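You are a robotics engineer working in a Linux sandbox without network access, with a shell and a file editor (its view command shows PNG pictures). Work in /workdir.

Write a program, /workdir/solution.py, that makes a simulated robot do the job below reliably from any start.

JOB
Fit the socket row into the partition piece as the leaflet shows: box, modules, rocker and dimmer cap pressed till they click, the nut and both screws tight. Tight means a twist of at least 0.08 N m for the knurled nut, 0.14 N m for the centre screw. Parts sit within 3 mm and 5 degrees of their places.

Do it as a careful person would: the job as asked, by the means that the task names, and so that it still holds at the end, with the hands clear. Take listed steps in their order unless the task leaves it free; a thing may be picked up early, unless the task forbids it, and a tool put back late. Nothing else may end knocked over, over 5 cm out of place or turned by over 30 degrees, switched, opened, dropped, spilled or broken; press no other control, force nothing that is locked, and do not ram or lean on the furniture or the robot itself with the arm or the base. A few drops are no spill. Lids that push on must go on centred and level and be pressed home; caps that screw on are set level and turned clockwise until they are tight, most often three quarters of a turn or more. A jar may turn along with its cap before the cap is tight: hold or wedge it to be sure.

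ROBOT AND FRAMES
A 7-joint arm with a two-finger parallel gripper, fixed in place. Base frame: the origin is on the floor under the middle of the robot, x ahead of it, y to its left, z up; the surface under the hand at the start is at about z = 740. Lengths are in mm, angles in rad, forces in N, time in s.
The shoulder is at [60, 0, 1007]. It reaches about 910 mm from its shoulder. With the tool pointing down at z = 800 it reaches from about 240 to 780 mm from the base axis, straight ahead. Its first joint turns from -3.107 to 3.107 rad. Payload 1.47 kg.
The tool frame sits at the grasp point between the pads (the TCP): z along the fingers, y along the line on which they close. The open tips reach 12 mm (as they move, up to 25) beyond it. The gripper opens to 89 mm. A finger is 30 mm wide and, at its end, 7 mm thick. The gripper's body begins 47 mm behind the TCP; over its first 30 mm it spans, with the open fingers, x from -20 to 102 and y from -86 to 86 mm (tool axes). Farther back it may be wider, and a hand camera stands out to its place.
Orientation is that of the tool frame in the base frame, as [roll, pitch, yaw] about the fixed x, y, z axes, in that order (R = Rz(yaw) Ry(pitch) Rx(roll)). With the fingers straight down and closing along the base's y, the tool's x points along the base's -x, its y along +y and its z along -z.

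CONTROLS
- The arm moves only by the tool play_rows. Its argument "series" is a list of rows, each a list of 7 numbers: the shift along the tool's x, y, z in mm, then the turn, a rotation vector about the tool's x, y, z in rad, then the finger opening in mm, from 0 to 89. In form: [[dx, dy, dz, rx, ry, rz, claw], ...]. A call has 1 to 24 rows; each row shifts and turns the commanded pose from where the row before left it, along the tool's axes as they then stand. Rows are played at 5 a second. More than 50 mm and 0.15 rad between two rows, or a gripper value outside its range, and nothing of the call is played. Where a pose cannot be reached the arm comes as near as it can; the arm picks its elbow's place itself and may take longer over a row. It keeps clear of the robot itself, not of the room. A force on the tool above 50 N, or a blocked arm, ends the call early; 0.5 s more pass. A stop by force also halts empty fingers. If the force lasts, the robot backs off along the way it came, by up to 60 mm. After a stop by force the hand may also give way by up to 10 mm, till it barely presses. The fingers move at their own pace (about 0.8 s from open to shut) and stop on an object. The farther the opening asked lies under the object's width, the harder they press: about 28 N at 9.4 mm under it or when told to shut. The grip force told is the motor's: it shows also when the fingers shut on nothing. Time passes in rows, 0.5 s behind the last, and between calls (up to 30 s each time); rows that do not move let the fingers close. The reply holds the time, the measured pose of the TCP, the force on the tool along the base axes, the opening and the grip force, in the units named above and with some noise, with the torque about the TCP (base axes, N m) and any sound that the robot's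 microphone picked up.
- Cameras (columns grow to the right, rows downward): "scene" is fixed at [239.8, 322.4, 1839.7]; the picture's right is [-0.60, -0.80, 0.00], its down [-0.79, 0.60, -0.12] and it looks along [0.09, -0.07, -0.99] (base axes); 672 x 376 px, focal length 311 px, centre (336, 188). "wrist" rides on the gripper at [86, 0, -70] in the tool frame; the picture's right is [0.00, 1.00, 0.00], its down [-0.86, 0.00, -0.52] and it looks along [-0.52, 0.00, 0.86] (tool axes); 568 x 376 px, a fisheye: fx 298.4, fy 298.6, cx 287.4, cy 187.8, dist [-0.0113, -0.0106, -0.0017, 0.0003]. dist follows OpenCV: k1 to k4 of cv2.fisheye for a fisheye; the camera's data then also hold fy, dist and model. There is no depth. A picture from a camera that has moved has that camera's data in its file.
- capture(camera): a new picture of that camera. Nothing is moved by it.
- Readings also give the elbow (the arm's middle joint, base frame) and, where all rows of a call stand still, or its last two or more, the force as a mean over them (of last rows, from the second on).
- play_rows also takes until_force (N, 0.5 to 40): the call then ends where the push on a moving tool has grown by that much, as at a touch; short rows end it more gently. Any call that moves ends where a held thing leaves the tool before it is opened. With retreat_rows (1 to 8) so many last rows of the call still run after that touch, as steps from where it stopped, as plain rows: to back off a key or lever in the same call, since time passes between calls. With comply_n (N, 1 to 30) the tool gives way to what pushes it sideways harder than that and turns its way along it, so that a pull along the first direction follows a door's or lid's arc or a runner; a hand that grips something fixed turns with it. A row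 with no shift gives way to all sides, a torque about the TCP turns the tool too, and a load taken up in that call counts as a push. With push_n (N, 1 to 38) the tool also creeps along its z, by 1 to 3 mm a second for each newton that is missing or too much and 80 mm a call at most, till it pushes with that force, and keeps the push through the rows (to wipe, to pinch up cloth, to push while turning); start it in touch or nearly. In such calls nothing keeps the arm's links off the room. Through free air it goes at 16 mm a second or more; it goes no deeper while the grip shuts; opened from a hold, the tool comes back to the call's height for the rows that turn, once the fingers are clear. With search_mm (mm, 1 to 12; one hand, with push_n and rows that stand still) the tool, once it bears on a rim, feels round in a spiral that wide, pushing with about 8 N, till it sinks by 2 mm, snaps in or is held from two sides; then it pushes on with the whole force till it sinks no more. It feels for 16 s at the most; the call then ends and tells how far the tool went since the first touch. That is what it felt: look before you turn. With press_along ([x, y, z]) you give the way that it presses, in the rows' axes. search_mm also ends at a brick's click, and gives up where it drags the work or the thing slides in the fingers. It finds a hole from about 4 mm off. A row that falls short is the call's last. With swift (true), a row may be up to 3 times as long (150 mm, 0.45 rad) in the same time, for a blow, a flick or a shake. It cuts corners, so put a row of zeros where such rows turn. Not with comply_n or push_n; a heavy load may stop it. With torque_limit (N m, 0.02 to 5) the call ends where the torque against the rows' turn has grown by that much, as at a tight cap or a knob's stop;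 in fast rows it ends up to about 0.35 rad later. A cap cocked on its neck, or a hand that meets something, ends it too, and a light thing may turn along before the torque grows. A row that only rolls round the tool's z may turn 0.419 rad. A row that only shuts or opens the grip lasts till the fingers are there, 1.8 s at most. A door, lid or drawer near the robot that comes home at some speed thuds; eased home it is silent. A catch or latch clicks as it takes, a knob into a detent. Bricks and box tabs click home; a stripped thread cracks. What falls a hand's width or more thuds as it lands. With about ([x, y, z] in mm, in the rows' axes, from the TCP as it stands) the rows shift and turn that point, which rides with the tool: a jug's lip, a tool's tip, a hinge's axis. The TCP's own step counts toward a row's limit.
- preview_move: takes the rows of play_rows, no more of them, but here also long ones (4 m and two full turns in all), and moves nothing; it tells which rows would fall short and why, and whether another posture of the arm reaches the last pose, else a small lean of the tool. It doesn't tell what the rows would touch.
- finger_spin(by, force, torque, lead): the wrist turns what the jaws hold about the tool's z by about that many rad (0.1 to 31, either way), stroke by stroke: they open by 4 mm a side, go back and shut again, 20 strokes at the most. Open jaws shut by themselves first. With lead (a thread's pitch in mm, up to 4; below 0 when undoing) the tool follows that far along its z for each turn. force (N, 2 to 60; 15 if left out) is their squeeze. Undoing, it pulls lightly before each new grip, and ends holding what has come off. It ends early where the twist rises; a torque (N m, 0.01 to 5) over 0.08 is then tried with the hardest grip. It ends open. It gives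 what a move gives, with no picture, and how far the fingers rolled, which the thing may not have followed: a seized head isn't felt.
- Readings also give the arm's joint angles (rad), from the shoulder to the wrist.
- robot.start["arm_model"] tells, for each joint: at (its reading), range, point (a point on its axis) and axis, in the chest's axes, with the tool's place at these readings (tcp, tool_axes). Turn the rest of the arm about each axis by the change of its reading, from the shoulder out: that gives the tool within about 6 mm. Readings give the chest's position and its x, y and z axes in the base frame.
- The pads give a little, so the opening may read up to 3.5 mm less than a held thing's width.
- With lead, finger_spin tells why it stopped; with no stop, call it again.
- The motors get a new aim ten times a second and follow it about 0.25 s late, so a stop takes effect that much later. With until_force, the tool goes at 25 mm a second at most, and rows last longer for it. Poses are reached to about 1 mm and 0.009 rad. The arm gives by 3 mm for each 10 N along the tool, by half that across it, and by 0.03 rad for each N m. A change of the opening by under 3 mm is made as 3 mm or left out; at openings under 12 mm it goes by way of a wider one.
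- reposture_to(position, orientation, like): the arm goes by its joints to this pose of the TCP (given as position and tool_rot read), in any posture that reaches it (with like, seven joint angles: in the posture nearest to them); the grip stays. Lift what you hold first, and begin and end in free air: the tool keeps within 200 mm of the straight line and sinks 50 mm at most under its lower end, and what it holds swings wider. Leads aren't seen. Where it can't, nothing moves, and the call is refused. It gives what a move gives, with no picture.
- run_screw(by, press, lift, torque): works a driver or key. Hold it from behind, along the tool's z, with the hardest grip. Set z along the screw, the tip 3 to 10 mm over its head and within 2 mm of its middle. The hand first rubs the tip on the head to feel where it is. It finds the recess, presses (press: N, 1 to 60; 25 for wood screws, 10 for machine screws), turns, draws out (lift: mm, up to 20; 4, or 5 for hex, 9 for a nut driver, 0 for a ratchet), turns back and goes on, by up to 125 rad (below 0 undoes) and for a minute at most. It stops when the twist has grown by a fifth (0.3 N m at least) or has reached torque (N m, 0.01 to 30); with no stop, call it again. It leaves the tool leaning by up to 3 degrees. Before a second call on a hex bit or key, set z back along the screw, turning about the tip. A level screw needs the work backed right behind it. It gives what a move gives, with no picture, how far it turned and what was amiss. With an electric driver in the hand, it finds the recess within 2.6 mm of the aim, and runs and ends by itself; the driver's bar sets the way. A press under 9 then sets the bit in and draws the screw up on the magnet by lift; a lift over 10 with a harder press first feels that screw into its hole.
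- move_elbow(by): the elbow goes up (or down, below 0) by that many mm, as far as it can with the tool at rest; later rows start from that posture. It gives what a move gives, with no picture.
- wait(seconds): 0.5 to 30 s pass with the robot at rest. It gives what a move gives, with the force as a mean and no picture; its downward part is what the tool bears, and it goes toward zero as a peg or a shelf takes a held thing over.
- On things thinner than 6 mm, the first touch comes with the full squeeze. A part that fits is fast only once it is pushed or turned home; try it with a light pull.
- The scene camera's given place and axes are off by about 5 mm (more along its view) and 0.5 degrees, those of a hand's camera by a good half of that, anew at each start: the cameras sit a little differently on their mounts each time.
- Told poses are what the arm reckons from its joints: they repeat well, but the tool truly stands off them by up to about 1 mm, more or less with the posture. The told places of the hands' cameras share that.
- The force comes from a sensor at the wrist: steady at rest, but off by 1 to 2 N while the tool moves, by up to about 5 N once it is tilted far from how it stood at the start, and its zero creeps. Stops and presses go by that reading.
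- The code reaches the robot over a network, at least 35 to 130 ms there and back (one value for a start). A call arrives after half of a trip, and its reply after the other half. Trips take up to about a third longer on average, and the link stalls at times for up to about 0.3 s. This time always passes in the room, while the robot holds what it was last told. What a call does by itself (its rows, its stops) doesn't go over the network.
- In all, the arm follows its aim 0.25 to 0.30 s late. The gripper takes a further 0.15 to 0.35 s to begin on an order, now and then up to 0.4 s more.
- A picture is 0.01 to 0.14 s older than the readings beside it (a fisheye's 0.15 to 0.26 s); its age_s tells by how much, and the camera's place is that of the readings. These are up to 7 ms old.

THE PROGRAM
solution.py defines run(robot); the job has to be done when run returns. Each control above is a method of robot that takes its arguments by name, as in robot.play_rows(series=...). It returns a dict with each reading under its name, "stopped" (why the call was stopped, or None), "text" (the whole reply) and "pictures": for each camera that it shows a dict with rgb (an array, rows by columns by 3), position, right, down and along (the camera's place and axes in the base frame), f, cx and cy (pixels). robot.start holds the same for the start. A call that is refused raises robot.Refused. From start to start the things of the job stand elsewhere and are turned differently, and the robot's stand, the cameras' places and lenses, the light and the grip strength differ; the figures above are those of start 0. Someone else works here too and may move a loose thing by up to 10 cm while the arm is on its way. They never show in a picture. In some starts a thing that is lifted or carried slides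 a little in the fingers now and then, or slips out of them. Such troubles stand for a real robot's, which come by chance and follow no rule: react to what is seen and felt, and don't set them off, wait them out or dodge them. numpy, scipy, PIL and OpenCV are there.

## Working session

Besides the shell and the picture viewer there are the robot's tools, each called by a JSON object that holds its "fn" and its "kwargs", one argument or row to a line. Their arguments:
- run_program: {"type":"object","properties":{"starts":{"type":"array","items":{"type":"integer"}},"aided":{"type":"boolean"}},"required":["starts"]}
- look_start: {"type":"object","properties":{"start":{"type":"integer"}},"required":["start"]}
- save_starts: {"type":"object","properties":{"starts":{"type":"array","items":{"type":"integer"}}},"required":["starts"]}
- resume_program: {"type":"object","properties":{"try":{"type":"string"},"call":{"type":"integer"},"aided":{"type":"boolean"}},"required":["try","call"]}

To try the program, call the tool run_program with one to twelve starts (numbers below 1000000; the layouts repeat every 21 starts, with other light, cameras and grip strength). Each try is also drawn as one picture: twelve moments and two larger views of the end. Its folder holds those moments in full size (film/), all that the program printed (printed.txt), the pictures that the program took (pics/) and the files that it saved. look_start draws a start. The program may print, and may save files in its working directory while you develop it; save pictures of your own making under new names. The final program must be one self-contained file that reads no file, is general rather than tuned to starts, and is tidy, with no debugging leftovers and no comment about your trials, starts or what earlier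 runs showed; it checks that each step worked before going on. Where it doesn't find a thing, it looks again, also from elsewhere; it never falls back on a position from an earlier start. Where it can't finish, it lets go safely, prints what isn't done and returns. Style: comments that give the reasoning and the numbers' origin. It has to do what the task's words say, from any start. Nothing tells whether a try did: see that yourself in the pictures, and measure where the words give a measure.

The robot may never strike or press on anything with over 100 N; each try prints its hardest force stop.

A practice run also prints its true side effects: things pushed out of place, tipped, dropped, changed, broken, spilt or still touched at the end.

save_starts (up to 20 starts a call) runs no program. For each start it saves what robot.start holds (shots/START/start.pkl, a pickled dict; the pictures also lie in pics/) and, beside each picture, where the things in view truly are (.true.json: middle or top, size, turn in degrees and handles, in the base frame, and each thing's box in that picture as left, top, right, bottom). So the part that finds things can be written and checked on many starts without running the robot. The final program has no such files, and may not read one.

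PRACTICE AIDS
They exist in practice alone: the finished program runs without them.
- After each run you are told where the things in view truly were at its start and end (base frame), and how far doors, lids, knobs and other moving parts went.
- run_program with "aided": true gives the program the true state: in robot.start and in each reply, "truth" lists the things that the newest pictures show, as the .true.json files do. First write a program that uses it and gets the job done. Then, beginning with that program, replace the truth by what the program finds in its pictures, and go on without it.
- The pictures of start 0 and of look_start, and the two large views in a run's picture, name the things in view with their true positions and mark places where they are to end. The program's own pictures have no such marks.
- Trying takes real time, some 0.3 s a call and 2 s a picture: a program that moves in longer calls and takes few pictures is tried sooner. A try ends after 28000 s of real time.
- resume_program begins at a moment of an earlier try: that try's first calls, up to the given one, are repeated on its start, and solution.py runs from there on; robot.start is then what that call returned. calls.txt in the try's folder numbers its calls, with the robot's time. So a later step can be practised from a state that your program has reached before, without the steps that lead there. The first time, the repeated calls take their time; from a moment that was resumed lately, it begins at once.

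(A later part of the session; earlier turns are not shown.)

```bash
cd /workdir && grep -a "^driven\|^drawn\|^bit touch\|^in hand\|^board" runs/054*/trace.txt | sed -E 's/([0-9]\.[0-9]{2})[0-9]+/\1/g' | cut -c1-100
```

```text
in hand [126.93  -0.16 154.97] [31.09 31.01 85.98]
in hand [126.75  -0.09 155.12] [31.02 30.97 86.03]
board touch 0.07
bit touch (0, 0) [-36.74  -0.08  77.99] -2.69
driven 0.78 [-36.66  -0.08  74.89] True
drawn -0.10 [-0.1  0.6  6. ] 0.06 -0.70
drawn -0.10 [-0.2  1.   0. ] 0.08 -0.70
drawn 0.10 [ 1.   0.9 -3.4] 0.04 -0.69
drawn 1.19 [0.  0.2 0.1] -0.02 -0.70
drawn 2.39 [ 0.   0.  -0.4] 0.0 -0.69
drawn 2.89 [-0.1  0.  -0.4] -0.01 -0.70
drawn 3.10 [ 0.   0.2 -0.4] 0.01 -0.69
in hand [126.67   0.12 155.24] [30.95 30.98 86.1 ]
board touch 0.22
bit touch (0, 0) [-105.09    0.18   78.14] -2.70
driven 0.77 [-104.94    0.07   74.96] True
drawn -0.10 [ 1.  -1.   6.5] 0.08 2.43
drawn 0.0 [ 1.1 -0.5  0.7] 0.09 2.43
drawn 1.59 [-0.1 -0.5  0.3] 0.05 2.45
drawn 2.79 [ 0.  -0.3  0.1] 0.05 2.44
drawn 2.89 [-0.1  0.   0. ] 0.03 2.46
drawn 4.5 [0.  0.  0.2] 0.02 2.45
in hand [126.62   0.22 155.28] [30.9  30.98 86.12]
board touch 0.13
bit touch (0, 0) [-37.08  -0.18  75.85] -4.89
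bit touch (np.float64(-0.83), np.float64(1.81)) [-36.84   0.04  76.04] -4.70
bit touch (np.float64(-1.99), np.float64(0.18)) [-36.51  -0.04  76.05] -4.70
bit touch (np.float64(-1.15), np.float64(-1.63)) [-35.9   -2.08  77.85] -2.89
driven 0.75 [-37.93   0.26  74.86] True
drawn 0.0 [0.1 1.6 7.3] 0.24 -0.69
drawn 0.0 [-0.3  1.9  0.8] 0.06 -0.69
drawn 2.5 [0.3 0.9 2.4] 0.0 -0.67
drawn 3.79 [ 0.2 -0.2  0.2] 0.01 -0.69
in hand [126.8    0.62 155.07] [30.9  31.1  86.23]
board touch 0.18
bit touch (0, 0) [-104.76    0.34   75.9 ] -4.89
bit touch (np.float64(-0.83), np.float64(1.81)) [-107.8     1.11   78.1 ] -2.70
driven 0.07 [-110.54    4.14   72.9 ] False
drawn -0.10 [0.1 0.1 6.6] 0.04 2.37
drawn -0.10 [-1.2  1.8  0.6] 0.02 2.36
drawn 1.5 [-0.4  1.2  0.7] 0.01 2.37
drawn 1.79 [-1.1 -0.6  0.5] 0.0 2.36
drawn 3.5 [-0.9 -0.4  0.6] 0.03 2.38
bit touch (np.float64(-1.99), np.float64(0.18)) [-107.67   -0.74   77.69] -3.10
driven 0.09 [-108.92    3.05   72.9 ] False
drawn -0.10 [0.2 0.2 6.3] 0.04 2.37
drawn -0.10 [-0.2 -0.2  0.8] 0.06 2.37
drawn 1.29 [-0.1  0.   0.2] 0.02 2.38
drawn 2.5 [0.1 0.  0.2] 0.0 2.37
drawn 3.69 [ 0.1 -0.1  0.2] 0.01 2.38
bit touch (np.float64(-1.15), np.float64(-1.63)) [-104.81   -1.6    77.6 ] -3.20
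driven 0.03 [-107.15    2.76   72.41] False
drawn 0.0 [-0.4  1.2  5.5] 0.03 2.37
drawn 0.10 [-0.8  0.9  1.3] 0.01 2.36
drawn 1.39 [-0.4  0.1 -0.3] -0.01 2.37
drawn 2.5 [-1.   0.5 -0.2] 0.0 2.37
drawn 3.10 [-0.2  0.4  0.3] -0.01 2.37
bit touch (np.float64(0.83), np.float64(-1.81)) [-104.39   -0.62   77.19] -3.60
driven 0.06 [-105.71    2.69   72.29] False
drawn 0.10 [0.1 0.1 6.1] 0.05 2.37
drawn 0.29 [-0.6  0.6  0.7] 0.01 2.36
drawn 1.5 [-0.1  0.2  0.9] 0.0 2.37
drawn 2.60 [0.2 0.1 0.1] -0.01 2.36
drawn 3.79 [ 0.1 -0.2 -0.3] 0.01 2.37
bit touch (np.float64(1.99), np.float64(-0.18)) [-105.63    2.22   74.19] -6.60
bit touch (np.float64(1.15), np.float64(1.63)) [-106.08    2.64   74.19] -6.60
bit touch (np.float64(-3.22), np.float64(-1.59)) [-107.39   -3.67   74.29] -6.5
bit touch (np.float64(-0.23), np.float64(-3.59)) [-105.21   -3.51   74.19] -6.60
bit touch (np.float64(2.99), np.float64(-1.99)) [-102.75    1.17   77.29] -3.5
driven 0.05 [-104.54    4.87   72.3 ] False
drawn 0.0 [0.2 0.8 5.6] -0.01 2.37
drawn 0.0 [-0.7  1.5  0.5] -0.02 2.36
drawn 0.79 [-0.3  0.7 -0.6] -0.03 2.37
drawn 1.70 [-0.8  0.9 -1. ] -0.03 2.35
drawn 1.79 [-0.9  1.1 -0.7] -0.01 2.36
drawn 2.70 [-0.5 -0.1 -0.8] -0.02 2.35
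drawn 3.70 [ 0.5  0.2 -0.3] -0.03 2.36
bit touch (np.float64(3.22), np.float64(1.59)) [-105.67    3.73   74.99] -5.79
bit touch (np.float64(0.23), np.float64(3.59)) [-108.63    2.73   74.79] -6.0
bit touch (np.float64(-2.99), np.float64(1.99)) [-109.28   -0.18   75.09] -5.70
```

```bash
cd /workdir && for r in 053_start76 049_start56 049_start66 053_start68 053_start69 049_start57; do echo == $r; grep -a -B12 "driver down" runs/$r/trace.txt | grep -a "driver down\|in hand\|fit.*driver" | sed -E 's/([0-9]\.[0-9]{2})[0-9]+/\1/g' | tr '\n' ';' | cut -c1-900; echo; done; grep -a "in hand \[1[0-9][0-9]" runs/053_start76/trace.txt
```

```text
== 053_start76
   fit 186 ['driver'] [219.93 764.23 830.86] [  1.52  -0.65 133.59] share 0.70 n 88 str 0.45;   fit 187 ['driver'] [219.08 764.11 828.65] [  1.77  -0.41 134.07] share 0.73 n 88 str 0.48;   fit 188 ['driver'] [218.45 763.63 824.88] [  1.88  -0.09 134.16] share 1.00 n 88 str 0.65;in hand [126.68   4.49 164.99] [28.97 30.9  87.36];driver down 53.74;driver down 53.94;driver down 57.84;driver down 63.74;driver down 57.64;driver down -0.25;

== 049_start56
   fit 138 ['driver'] [562.75 156.22 848.03] [85.9  29.3  30.03] share 0.91 n 101 str 0.66;in hand [147.63  -0.61  92.98] [47.11 46.89 80.62];   fit 139 ['driver'] [595.09 378.53 830.15] [-0.01  0.32 90.39] share 1.00 n 88 str 0.62;in hand [147.94  -0.75  92.54] [47.24 46.97 80.54];driver down 0.26;   fit 146 ['driver'] [599.34 379.62 829.79] [-0.09 -0.33 90.05] share 1.00 n 88 str 0.67;in hand [128.93  -0.33 154.37] [31.49 31.48 85.94];driver down 64.27;driver down 64.17;driver down 64.37;driver down 64.37;driver down 0.07;

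== 049_start66
   fit 124 ['driver'] [151.28 758.64 830.52] [  0.52   0.58 134.41] share 1.00 n 88 str 0.72;in hand [128.52   0.79 153.22] [31.43 31.64 86.1 ];driver down 54.61;driver down 54.61;driver down 54.91;driver down 54.71;driver down 53.61;driver down 0.71;

== 053_start68
   fit 184 ['driver'] [187.92 723.11 829.17] [ -0.     0.26 134.81] share 0.75 n 88 str 0.48;   fit 185 ['driver'] [184.5  719.93 829.3 ] [  0.87   2.15 134.77] share 0.75 n 88 str 0.50;   fit 186 ['driver'] [184.92 720.29 825.05] [  0.75   1.9  134.78] share 0.72 n 88 str 0.47;   fit 187 ['driver'] [182.45 717.87 821.6 ] [  1.31   3.22 134.8 ] share 0.80 n 88 str 0.55;   fit 188 ['driver'] [184.67 720.08 821.19] [  0.81   2.03 134.82] share 0.78 n 88 str 0.54;   fit 189 ['driver'] [184.9  720.4  832.25] [  0.82   1.97 134.8 ] share 1.00 n 88 str 0.68;in hand [129.43   0.92 149.96] [32.16 32.44 85.97];driver down -0.29;   fit 192 ['driver'] [188.07 723.36 828.88] [  0.24   0.37 139.94] share 0.99 n 88 str 0.68;in hand [128.86   1.33 153.76] [31.42 31.54 86.17];   fit 193 ['driver'] [188.63 722.89 829.85] [  0.25   0.42 140.02] share 1.00 n 88 str 0.69;in hand [128.94   1.32 153.73] [31.4

== 053_start69
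   fit 156 ['driver'] [595.76 479.88 829.42] [  0.14   0.1  -89.95] share 1.00 n 88 str 0.68;in hand [127.39   0.23 154.29] [-31.27  31.28 -86.01];driver down 52.41;driver down -0.18;

== 049_start57
   fit 168 ['driver'] [291.94 690.82 828.86] [  0.27   0.06 141.56] share 0.97 n 88 str 0.66;in hand [121.7    1.62 159.64] [31.25 31.25 86.07];   fit 169 ['driver'] [292.93 690.47 828.92] [  0.25   0.04 141.54] share 0.97 n 88 str 0.67;in hand [121.65   1.52 159.61] [31.25 31.23 86.09];driver down 0.12;   fit 176 ['driver'] [289.73 687.48 829.93] [  0.59   0.6  138.6 ] share 1.00 n 88 str 0.67;in hand [126.69   0.09 153.81] [31.12 31.14 86.03];driver down 0.52;

in hand [127.25   0.02 154.79] [31.19 31.22 86.02]
in hand [127.15   0.08 154.87] [31.13 31.2  86.02]
in hand [123.07   0.6  161.09] [29.35 29.6  86.57]
in hand [126.68   4.49 164.99] [28.97 30.9  87.36]
```

```bash
cd /workdir && ls && wc -l src/*.py && cat build.sh && cat dev/ed.py && cat dev/t7.py
```

```text
build.sh
dev
mont.py
pics
runs
shots
solution.py
src
src_045
src_047
src_049
src_053
start0
tr.sh
truth.py
v
   267 src/a_arm.py
   263 src/b_shapes.py
   184 src/c_vision.py
    56 src/d_screw.py
   195 src/d_survey.py
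   347 src/e_bench.py
   293 src/f_hand.py
   209 src/g_take.py
   373 src/h_job.py
    11 src/z_run.py
  2198 total
#!/bin/bash
# build.sh main.py : development build with tracing
cd /workdir; cat src/[a-y]_*.py dev/trace.py dev/aid.py "$@" > solution.py
def sub(f,a,b):
    f='/workdir/src/'+f if '/' not in f else f
    s=open(f).read(); assert s.count(a)==1,(f,a[:60],s.count(a)); open(f,'w').write(s.replace(a,b))
def between_(f,a,b,new):
    """replace from the start of a up to (not including) b; b None = end of file"""
    f='/workdir/src/'+f if '/' not in f else f
    s=open(f).read(); assert s.count(a)==1,(f,a,s.count(a)); i=s.index(a); j=s.index(b,i+1) if b else len(s); open(f,'w').write(s[:i]+new+s[j:])
def go(b,first=None,last=None):
    steps=b.steps()
    if first: steps=steps[[s[0] for s in steps].index(first)+1:]
    for what,step,*a in steps:
        t=b.attempt(step,*a)
        if t: print('FAILED',what,t); return
        save(b,what)
        if what==last: return
    print('ALL DONE')
def run(robot):
  try: go(Job(robot))
  finally: dump()
```

```bash
cd /workdir && cat src/h_job.py
```

```text
# ---------------------------------------------------------------- the job

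class Seat:
    """Where a part ends: place in the row and height of its foot over the bench. Coming down it
    can first touch at entry over that; under inside it is past every rim and can be pressed."""

    def __init__(self, x, z, entry, inside, clicks=False):
        self.pose, self.entry, self.inside, self.clicks = pose((x, 0, z)), entry, inside, clicks


SEATS = {
    "box": Seat(0, 18, 47, 43, True),
    "power module": Seat(PLACES[0], 38, 30, 2.6, True), "data module": Seat(PLACES[1], 38, 30, 2.6, True),
    "switch module": Seat(PLACES[2], 38, 30, 2.6, True), "dimmer module": Seat(PLACES[3], 38, 30, 2.6, True),
    "frame": Seat(0, 63, 37, 1.7),
    "socket cover": Seat(PLACES[0], 70, 8, 2), "data cover": Seat(PLACES[1], 70, 8, 2),
    "rocker": Seat(PLACES[2], 70, 10, 2.5, True), "dimmer cover": Seat(PLACES[3], 70, 30, 3.4),
    "nut": Seat(PLACES[3], 79, 21, 12), "cap": Seat(PLACES[3], 80, 20, 10, True)}

FLOOR = 70 + COVER_FLOOR          # where a screw enters its cover, over the bench
STANDING = FLOOR + 7.6            # the top of a screw that stands on its thread


class Job(Hand):

    def __init__(self, robot):
        super().__init__(robot)
        self.rest = np.zeros(3)              # the force told in free air, just over a seat
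        self.tight = set()

    def where(self):
        """The held part's pose in the partition's frame."""
        return inv(self.at["partition"]) @ self.arm.pose @ self.in_hand

    def ease(self, T, *rises):
        """A pose of the tool is the easier, the more room the arm has and the farther its joints are from their ends."""
        if not self.reachable(T, *rises):
            return -np.inf
        q = self.chain.solve(T)
        return min(0, clearance(self.links(q), self.solids()) - 10) - abs(q[6]) - abs(q[3] - 1.8)

    def easiest(self, targets, *rises):
        """Of poses for the held part in the partition's frame."""
        return max(targets, key=lambda target: self.ease(self.at["partition"] @ target @ inv(self.in_hand), *rises))

    def line_up(self, target, rise):
        """Hover over a target and give the held part's pose for it. Part and partition are
        measured in one picture, so the errors of arm and camera drop out."""
        partition = self.at["partition"]
        self.travel(raised(partition @ target @ inv(self.in_hand), rise))
        view = self.snap()
        if not self.still_held(view):
            raise Trouble(f"the {self.held} has shifted in the fingers")
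        fit = Fit(SHAPES["partition"], partition, [view], np.array([1, 1, 0.05, 0.001, 0.001, 0.005]), 4.,
                  self.blockers(view, "partition"))
        return (fit.pose if fit.good() else partition) @ target

    def lower(self, T, entry, inside):
        """Bring the tool down toward T. Where the part lands on a rim, one corner after the other is led in."""
        arm = self.arm
        arm.line(raised(T, entry + 4), until_force=8)
        self.rest = arm.force
        for corner in ((1, 1), (-1, -1), (1, -1), (-1, 1), (1, 1), None):
            arm.line(raised(T, -3), step=2, until_force=5)
            say('landed', arm.pose[2, 3] - T[2, 3], self.where()[:3, 3])
            if arm.pose[2, 3] < T[2, 3] + inside:
                return True
            if corner and self.lead_in(raised(T, arm.pose[2, 3] - T[2, 3]), *corner):
                T = pose((*(arm.aim - T)[:2, 3], 0)) @ T
        return False

    def lead_in(self, landed, x, y):
        """The arm is placed no better than the half mm of play that the parts have. So a part is
        tipped till one corner hangs 2 mm low, and slid along its diagonal with about 5 N on it: that
        corner is caught by the opening and guides the rest. Gives whether the part has sunk in."""
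        arm, shape, foot = self.arm, shape_of(self.held), landed @ self.in_hand
        tipped = 2 * np.array([-y / max(shape.width, COVER), x / max(shape.length, COVER), 0])
        start = foot @ pose((-1.8 * x, -1.8 * y, 0), tipped) @ inv(self.in_hand)
        arm.play([raised(arm.aim, 3), raised(start, 3), raised(start, -5 / SPRING)], still=1)
        # What goes over something is caught on the way back.
        for way in (1, 1, 1, 1, 1, -1, -1, -1, -1):
            arm.shift(foot[:3, :3] @ (0.9 * way * x, 0.9 * way * y, 0) + 0.07 * (arm.force - self.rest) * (1, 1, 0), still=1)
            sunk = (foot - arm.pose @ self.in_hand)[2, 3] > 1.2
            say('led', x, y, (inv(foot) @ arm.pose @ self.in_hand)[:3, 3], arm.force - self.rest)
            if sunk:
                now = (arm.pose @ self.in_hand - foot)[:3, 3] + 0.1 * (arm.force - self.rest) * (1, 1, 0)
                arm.line(pose(now) @ landed, still=1)
                return True
        arm.play([raised(arm.aim, 5), raised(landed, 3)])
        return False

    def raise_grip(self, name, place):
        """Fingers that reach down to a cover's foot keep it out of the frame. Turned by 10
        degrees it rests on the frame by its corners, and there it is gripped anew, higher up."""
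        arm = self.arm
        rise = HIGH_GRIP[name] - apply(inv(self.in_hand), (0, 0, tip(arm.width)))[2]
        if rise < 1:
            return
        if not self.lower(place @ flat(0, 0, 0, 10 * DEG) @ inv(self.in_hand), SEATS[name].entry, FRAME_TOP - LEDGE + 2):
            raise Trouble(f"the {name} does not come down on the frame")
        lying = arm.pose @ self.in_hand
        arm.grip(arm.width + 8)
        arm.lift(rise)
        arm.grip(0)
        self.in_hand = inv(arm.pose) @ lying
        arm.lift(5)
        arm.line(raised(place @ inv(self.in_hand), FRAME_TOP - LEDGE + 5))
        self.still_held(self.snap())

    def drop_in(self, name, place):
        """Fingers round a module's plate get no deeper than the board; it falls the last 12 mm
        between the box's walls."""
        arm, T = self.arm, place @ inv(self.in_hand)
        arm.line(raised(T, 40), until_force=8)
        self.rest = arm.force
        depth = max(1.5, self.level + BOARD + 1 - lowest(T @ fingers(arm.width)))
        arm.line(raised(T, depth), step=3, until_force=5, still=1)
        say('landed', arm.pose[2, 3] - T[2, 3], self.where()[:3, 3])
        self.let_go(2)
        self.at[name] = place

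    def dropped_in(self, name, place):
        """Whether a part that slipped over its seat lies in it. An empty seat may show much the
        same outline, so the colour has to agree too."""
        arm, shape = self.arm, shape_of(name)
        if name not in self.last or name == "nut" or norm((self.last[name] - place)[:2, 3]) > 50:
            return False
        hovers = [raised(place @ flat(0, 0, 0, heading * DEG) @ DOWN, shape.height + HOVER) for heading in ALONG]
        arm.grip(89)
        self.travel(max(hovers, key=self.ease))
        view = self.snap().meter(self.at["partition"])
        fit = Fit(shape, place, [view], SEATED, 3., self.solids())
        say('dropped in?', fit.share, Survey([view], place, (9, 9)).off_colour(shape, place))
        return fit.good(0.8) and Survey([view], place, (9, 9)).off_colour(shape, place) < 0.6

    def set_in(self, name):
        """Fetch a part and lower it into its seat. Gives the pose that it is to have."""
        seat = SEATS[name]
        if self.dropped_in(name, self.at["partition"] @ seat.pose):
            del self.last[name]
            return self.at["partition"] @ seat.pose
        self.fetch(name)
        turns = range(0, 360, 15 if name in ("nut", "cap") else 180)
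        target = self.easiest([seat.pose @ flat(0, 0, 0, turn * DEG) for turn in turns], -3, seat.entry + 45)
        for _ in range(3):
            place = self.line_up(target, seat.entry + 45)
            if "module" in name and self.gripped > BLOCK + 10:
                self.drop_in(name, place)
                return place
            if name in HIGH_GRIP:
                self.raise_grip(name, place)
            T = place @ inv(self.in_hand)
            if self.lower(T, min(seat.entry, self.arm.pose[2, 3] - T[2, 3] - 4), seat.inside) and self.still_held(self.snap()):
                off = (self.arm.pose @ self.in_hand - place)[:3, 3]
                if off[2] < seat.inside + 0.5 and norm(off[:2]) < 3.5:
                    return place
            self.arm.line(raised(T, seat.entry + 45), step=10)
        raise Trouble(f"the {name} does not go into its place")

    def press_home(self, name):
        """Press on a part's top with the fingertips, unless it stands too high to be in its guides.
        On the dimmer module they come down beside the bush and shut on it; open, they would splay."""
        arm, opening, part = self.arm, 20 * (name == "dimmer module"), self.at[name]
        top = RIM - 3 if name == "box" else BLOCK_TOP if opening else shape_of(name).height
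        T = flat(*part[:2, 3], part[2, 3] + top + tip(opening), yaw_of(arm.aim)) @ DOWN
        arm.line(raised(T, 25), step=10)
        if name == "box":
            # Across the divider, which would else get between the fingers.
            T = T @ flat(0, 0, 0, -np.sign(arm.joints[6]) * np.pi / 2)
            arm.line(raised(T, 25))
        arm.grip(opening)
        self.rest = arm.force
        arm.line(raised(T, -8), step=2, until_force=5)
        say('touched', arm.pose[2, 3] - T[2, 3])
        if arm.pose[2, 3] < T[2, 3] + SEATS[name].inside + 2:
            arm.grip(0)
            arm.press(self.rest)
            arm.grip(opening)

    def leave(self, name, place):
        """Rise from a fitted part and see that it stays, within the task's 3 mm and 5 degrees."""
        arm = self.arm
        arm.lift(HOVER)
        arm.grip(89)
        view = self.snap()
        fit = Fit(shape_of(name), place, [view], SEATED, 5., self.blockers(view, name))
        off = inv(place) @ fit.pose
        say(name, 'off its place', off[:3, 3], turn_of(off) / DEG, fit.share)
        self.at[name], snapped, arm.heard = fit.pose, arm.snapped, ""
        if not fit.good(0.6):
            self.lose(name)
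            raise Trouble(f"the {name} is not seen in its place")
        if norm(off[:3, 3]) > 3 or norm(turn_of(off)) > 5 * DEG:
            raise Trouble(f"the {name} sits askew")
        if SEATS[name].clicks and not snapped:
            raise Trouble(f"the {name} does not click")
        self.at[name] = place
        self.fitted.add(name)

    def fit_part(self, name):
        arm, clicks = self.arm, SEATS[name].clicks
        # After a trouble, a part that has clicked already is left where it is.
        place = self.at["partition"] @ SEATS[name].pose if arm.snapped and name in self.at else self.set_in(name)
        if self.held:
            if clicks:
                arm.press(self.rest)
            self.let_go(3)
        # It may have been let fall, or have slid in the fingers before it clicked.
        if clicks and not arm.snapped:
            self.at[name] = place
            self.press_home(name)
        self.leave(name, place)

    def fit_nut(self, name):
        arm, place = self.arm, self.set_in(name)
        for count in range(6):
            stopped = arm.call("finger_spin", by=20, force=15, torque=0.14, lead=1.)
            arm.resync()
            say('spun', self.where()[:3, 3])
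            if stopped:
                break
            if count == 0:
                # The nut is on its thread now; the open fingers rise so as not to end on the cover.
                arm.opening = arm.width
                arm.lift(2)
        self.let_go(3)
        if not (stopped and "torque asked for" in stopped):
            raise Trouble("the nut does not get tight")
        self.leave(name, place)

    def peck(self, T):
        """Find a screw's hole by straight pecks on a widening spiral. Dragged sideways the
        screw would tilt in the pads, and a tilted screw jams in its thread."""
        arm, centre, height, through = self.arm, T, 10., False
        arm.line(raised(T, height + 2), until_force=8)
        for count in range(45):
            radius = 0.7 if through else 0.4 * np.sqrt(count)
            aim = pose((radius * np.cos(2.4 * count), radius * np.sin(2.4 * count), 0)) @ centre
            arm.play([raised(arm.aim, 1.5)] * 2 + [raised(aim, height + 1.5)], still=1)
            arm.line(raised(aim, -2), step=1, until_force=3)
            height = arm.pose[2, 3] - T[2, 3]
            say('pecked', height, self.where()[:3, 3], arm.reply["moment"])
            if height < 1.7:
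                return
            # Under the cover's 3 mm floor comes the module's hole; the cover slides to meet it.
            if height < 5 and not through:
                centre = pose((*(arm.pose - T)[:2, 3], 0)) @ T
            through = height < 5
        raise Trouble("the screw does not go into its hole")

    def stand_screw(self, name, x):
        """The hand is pitched nearly level so that the screw hangs upright. Pointing along the
        row, the fingers pass over the data cover's blocks and can set it 6 mm deep."""
        arm = self.arm
        self.fetch(name)
        seat = self.at["partition"] @ pose((x, 0, FLOOR - 6)) @ inv(SCREW_TIP)
        self.travel(raised(seat @ inv(self.in_hand), 55))
        self.peck(seat @ inv(self.in_hand))
        self.let_go(3)
        arm.lift(50)
        head = apply(self.at["partition"], (x, 0, STANDING - 1))
        view = self.look(head, 230)
        # The log of green / blue is about 1 on the brass head and under 0.2 on either cover.
        if view:
            _, green, blue = np.median(view.sample(view.project(head + circle(5.5, 0)[:, :3])[None])[0], 0) + 12
            say('standing', np.log(green / blue))
            if np.log(green / blue) < 0.4:
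                self.lose(name)
                raise Trouble(f"the {name} does not stand in its hole")
        self.fitted.add(name)

    def drive_screw(self, x):
        arm = self.arm
        target = self.easiest([flat(x, 0, STANDING - BIT, turn * DEG) for turn in range(0, 360, 30)], -10, 30)
        T = self.line_up(target, 30) @ inv(self.in_hand)
        # A touch on the board in front of the frame tells just how far the tip stands out.
        board = pose(self.at["partition"][:3, :3] @ (0, -57, BOARD - STANDING)) @ T
        arm.line(raised(board, 30 + STANDING - BOARD))
        arm.line(raised(board, 5), step=5, until_force=4)
        arm.line(raised(board, -8), step=1, until_force=3)
        T = raised(T, arm.pose[2, 3] - board[2, 3])
        say('board touch', arm.pose[2, 3] - board[2, 3])
        arm.lift(15 + STANDING - BOARD)
        arm.line(raised(T, 15))
        for aside in [(0, 0)] + [(r * np.cos(a), r * np.sin(a)) for r in (2, 3.6) for a in np.arange(6) * np.pi / 3 + r]:
            aim = pose((*aside, 0)) @ T
            arm.line(raised(aim, 5), step=5, until_force=4, still=1)
            # The arm's aim is coarse in angle, which counts at the end of the long driver.
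            aim = pose((*((aim - arm.pose) @ self.in_hand)[:2, 3], 0)) @ aim
            self.rest, untwisted = arm.force, arm.twist
            arm.line(raised(aim, -6), step=1, until_force=3)
            touch = arm.pose[2, 3] - T[2, 3]
            say('bit touch', aside, self.where()[:3, 3], touch)
            # In the recess the tip stands 2.5 mm under the head's top, beside the head over 5 mm.
            if -4.5 < touch < -1.1:
                arm.heard = ""
                for _ in range(5):
                    # The driver runs while it is pushed on, till its clutch clicks.
                    arm.play([], still=8, push_n=13, press_along=[float(v) for v in -arm.aim[2, :3]])
                    if "click" in arm.heard:
                        break
                twist = arm.twist - untwisted
                say('driven', twist, self.where()[:3, 3], 'click' in arm.heard)
                self.draw_bit(untwisted)
                if twist > 0.25:
                    arm.lift(25, step=3, until_force=8)
                    return
            arm.lift(8, step=3)
        raise Trouble("the bit finds no recess")

    def draw_bit(self, untwisted):
        """The clutch leaves the bit wedged in the screw, and a pull of 5 N may undo a module. So the
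        hand pulls with 3 N only and gives way to the twist, rocking a little, till the bit is out."""
        arm, low = self.arm, self.arm.pose[2, 3]
        for count in range(25):
            axis = (arm.aim @ self.in_hand)[:3, 3]
            give = (arm.force - self.rest + 3 * UP) * (0.15, 0.15, 0.3)
            turn = 0.09 * (arm.twist - untwisted) + 0.015 * (-1) ** count
            arm.line(pose(axis + give, (0, 0, turn)) @ pose(-axis) @ arm.aim, still=2)
            say('drawn', arm.pose[2, 3] - low, arm.force - self.rest, round(arm.twist - untwisted, 2), round(yaw_of(arm.pose), 3))
            if arm.pose[2, 3] > low + 3:
                return arm.resync()
        raise Trouble("the bit sticks in its screw")

    def tighten_screws(self):
        self.fetch("driver")
        for name, x in zip(SCREWS, PLACES[1::-1]):
            if name not in self.tight:
                self.drive_screw(x)
                self.tight.add(name)
        self.put_driver_back()

    def clear_opening(self):
        """What lies under the opening would be shut in by the box. One part may be in the way of another."""
        for name in sorted((*PARTS, *SCREWS), key=lambda name: -shape_of(name).height) * 2:
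            if name in self.at and self.in_opening(name):
                self.attempt(lambda: (self.take(name), self.set_down()), tries=2)
        self.account_for("box")
        if any(self.in_opening(name) for name in (*PARTS, *SCREWS) if name in self.at):
            raise Trouble("a part lies under the opening")

    def attempt(self, step, *arguments, tries=4):
        """Try a step till it works. Gives None then, else the last trouble."""
        for _ in range(tries):
            try:
                step(*arguments)
                return None
            except Trouble as error:
                trouble = error
                say('TROUBLE', trouble); print('TROUBLE', trouble); save(self, 'trouble%d' % _N[0])
            for _ in range(3):
                try:
                    self.recover()
                    break
                except Trouble as error:
                    say('TROUBLE in recover', error); print('TROUBLE in recover', error)
            else:
                break
        return trouble

    def steps(self):
        """The leaflet's steps in its order."""
        def fit(*names):
            return [(f"the {name}", self.fit_nut if name == "nut" else self.fit_part, name) for name in names]

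        return [("finding the parts", self.explore), ("clearing the opening", self.clear_opening),
                *fit("box", "power module", "data module", "switch module", "dimmer module", "frame",
                     "socket cover", "data cover"),
                ("the data cover's screw", self.stand_screw, SCREWS[0], PLACES[1]),
                ("the socket cover's screw", self.stand_screw, SCREWS[1], PLACES[0]),
                ("tightening the screws", self.tighten_screws), *fit("rocker", "dimmer cover", "nut", "cap")]
```

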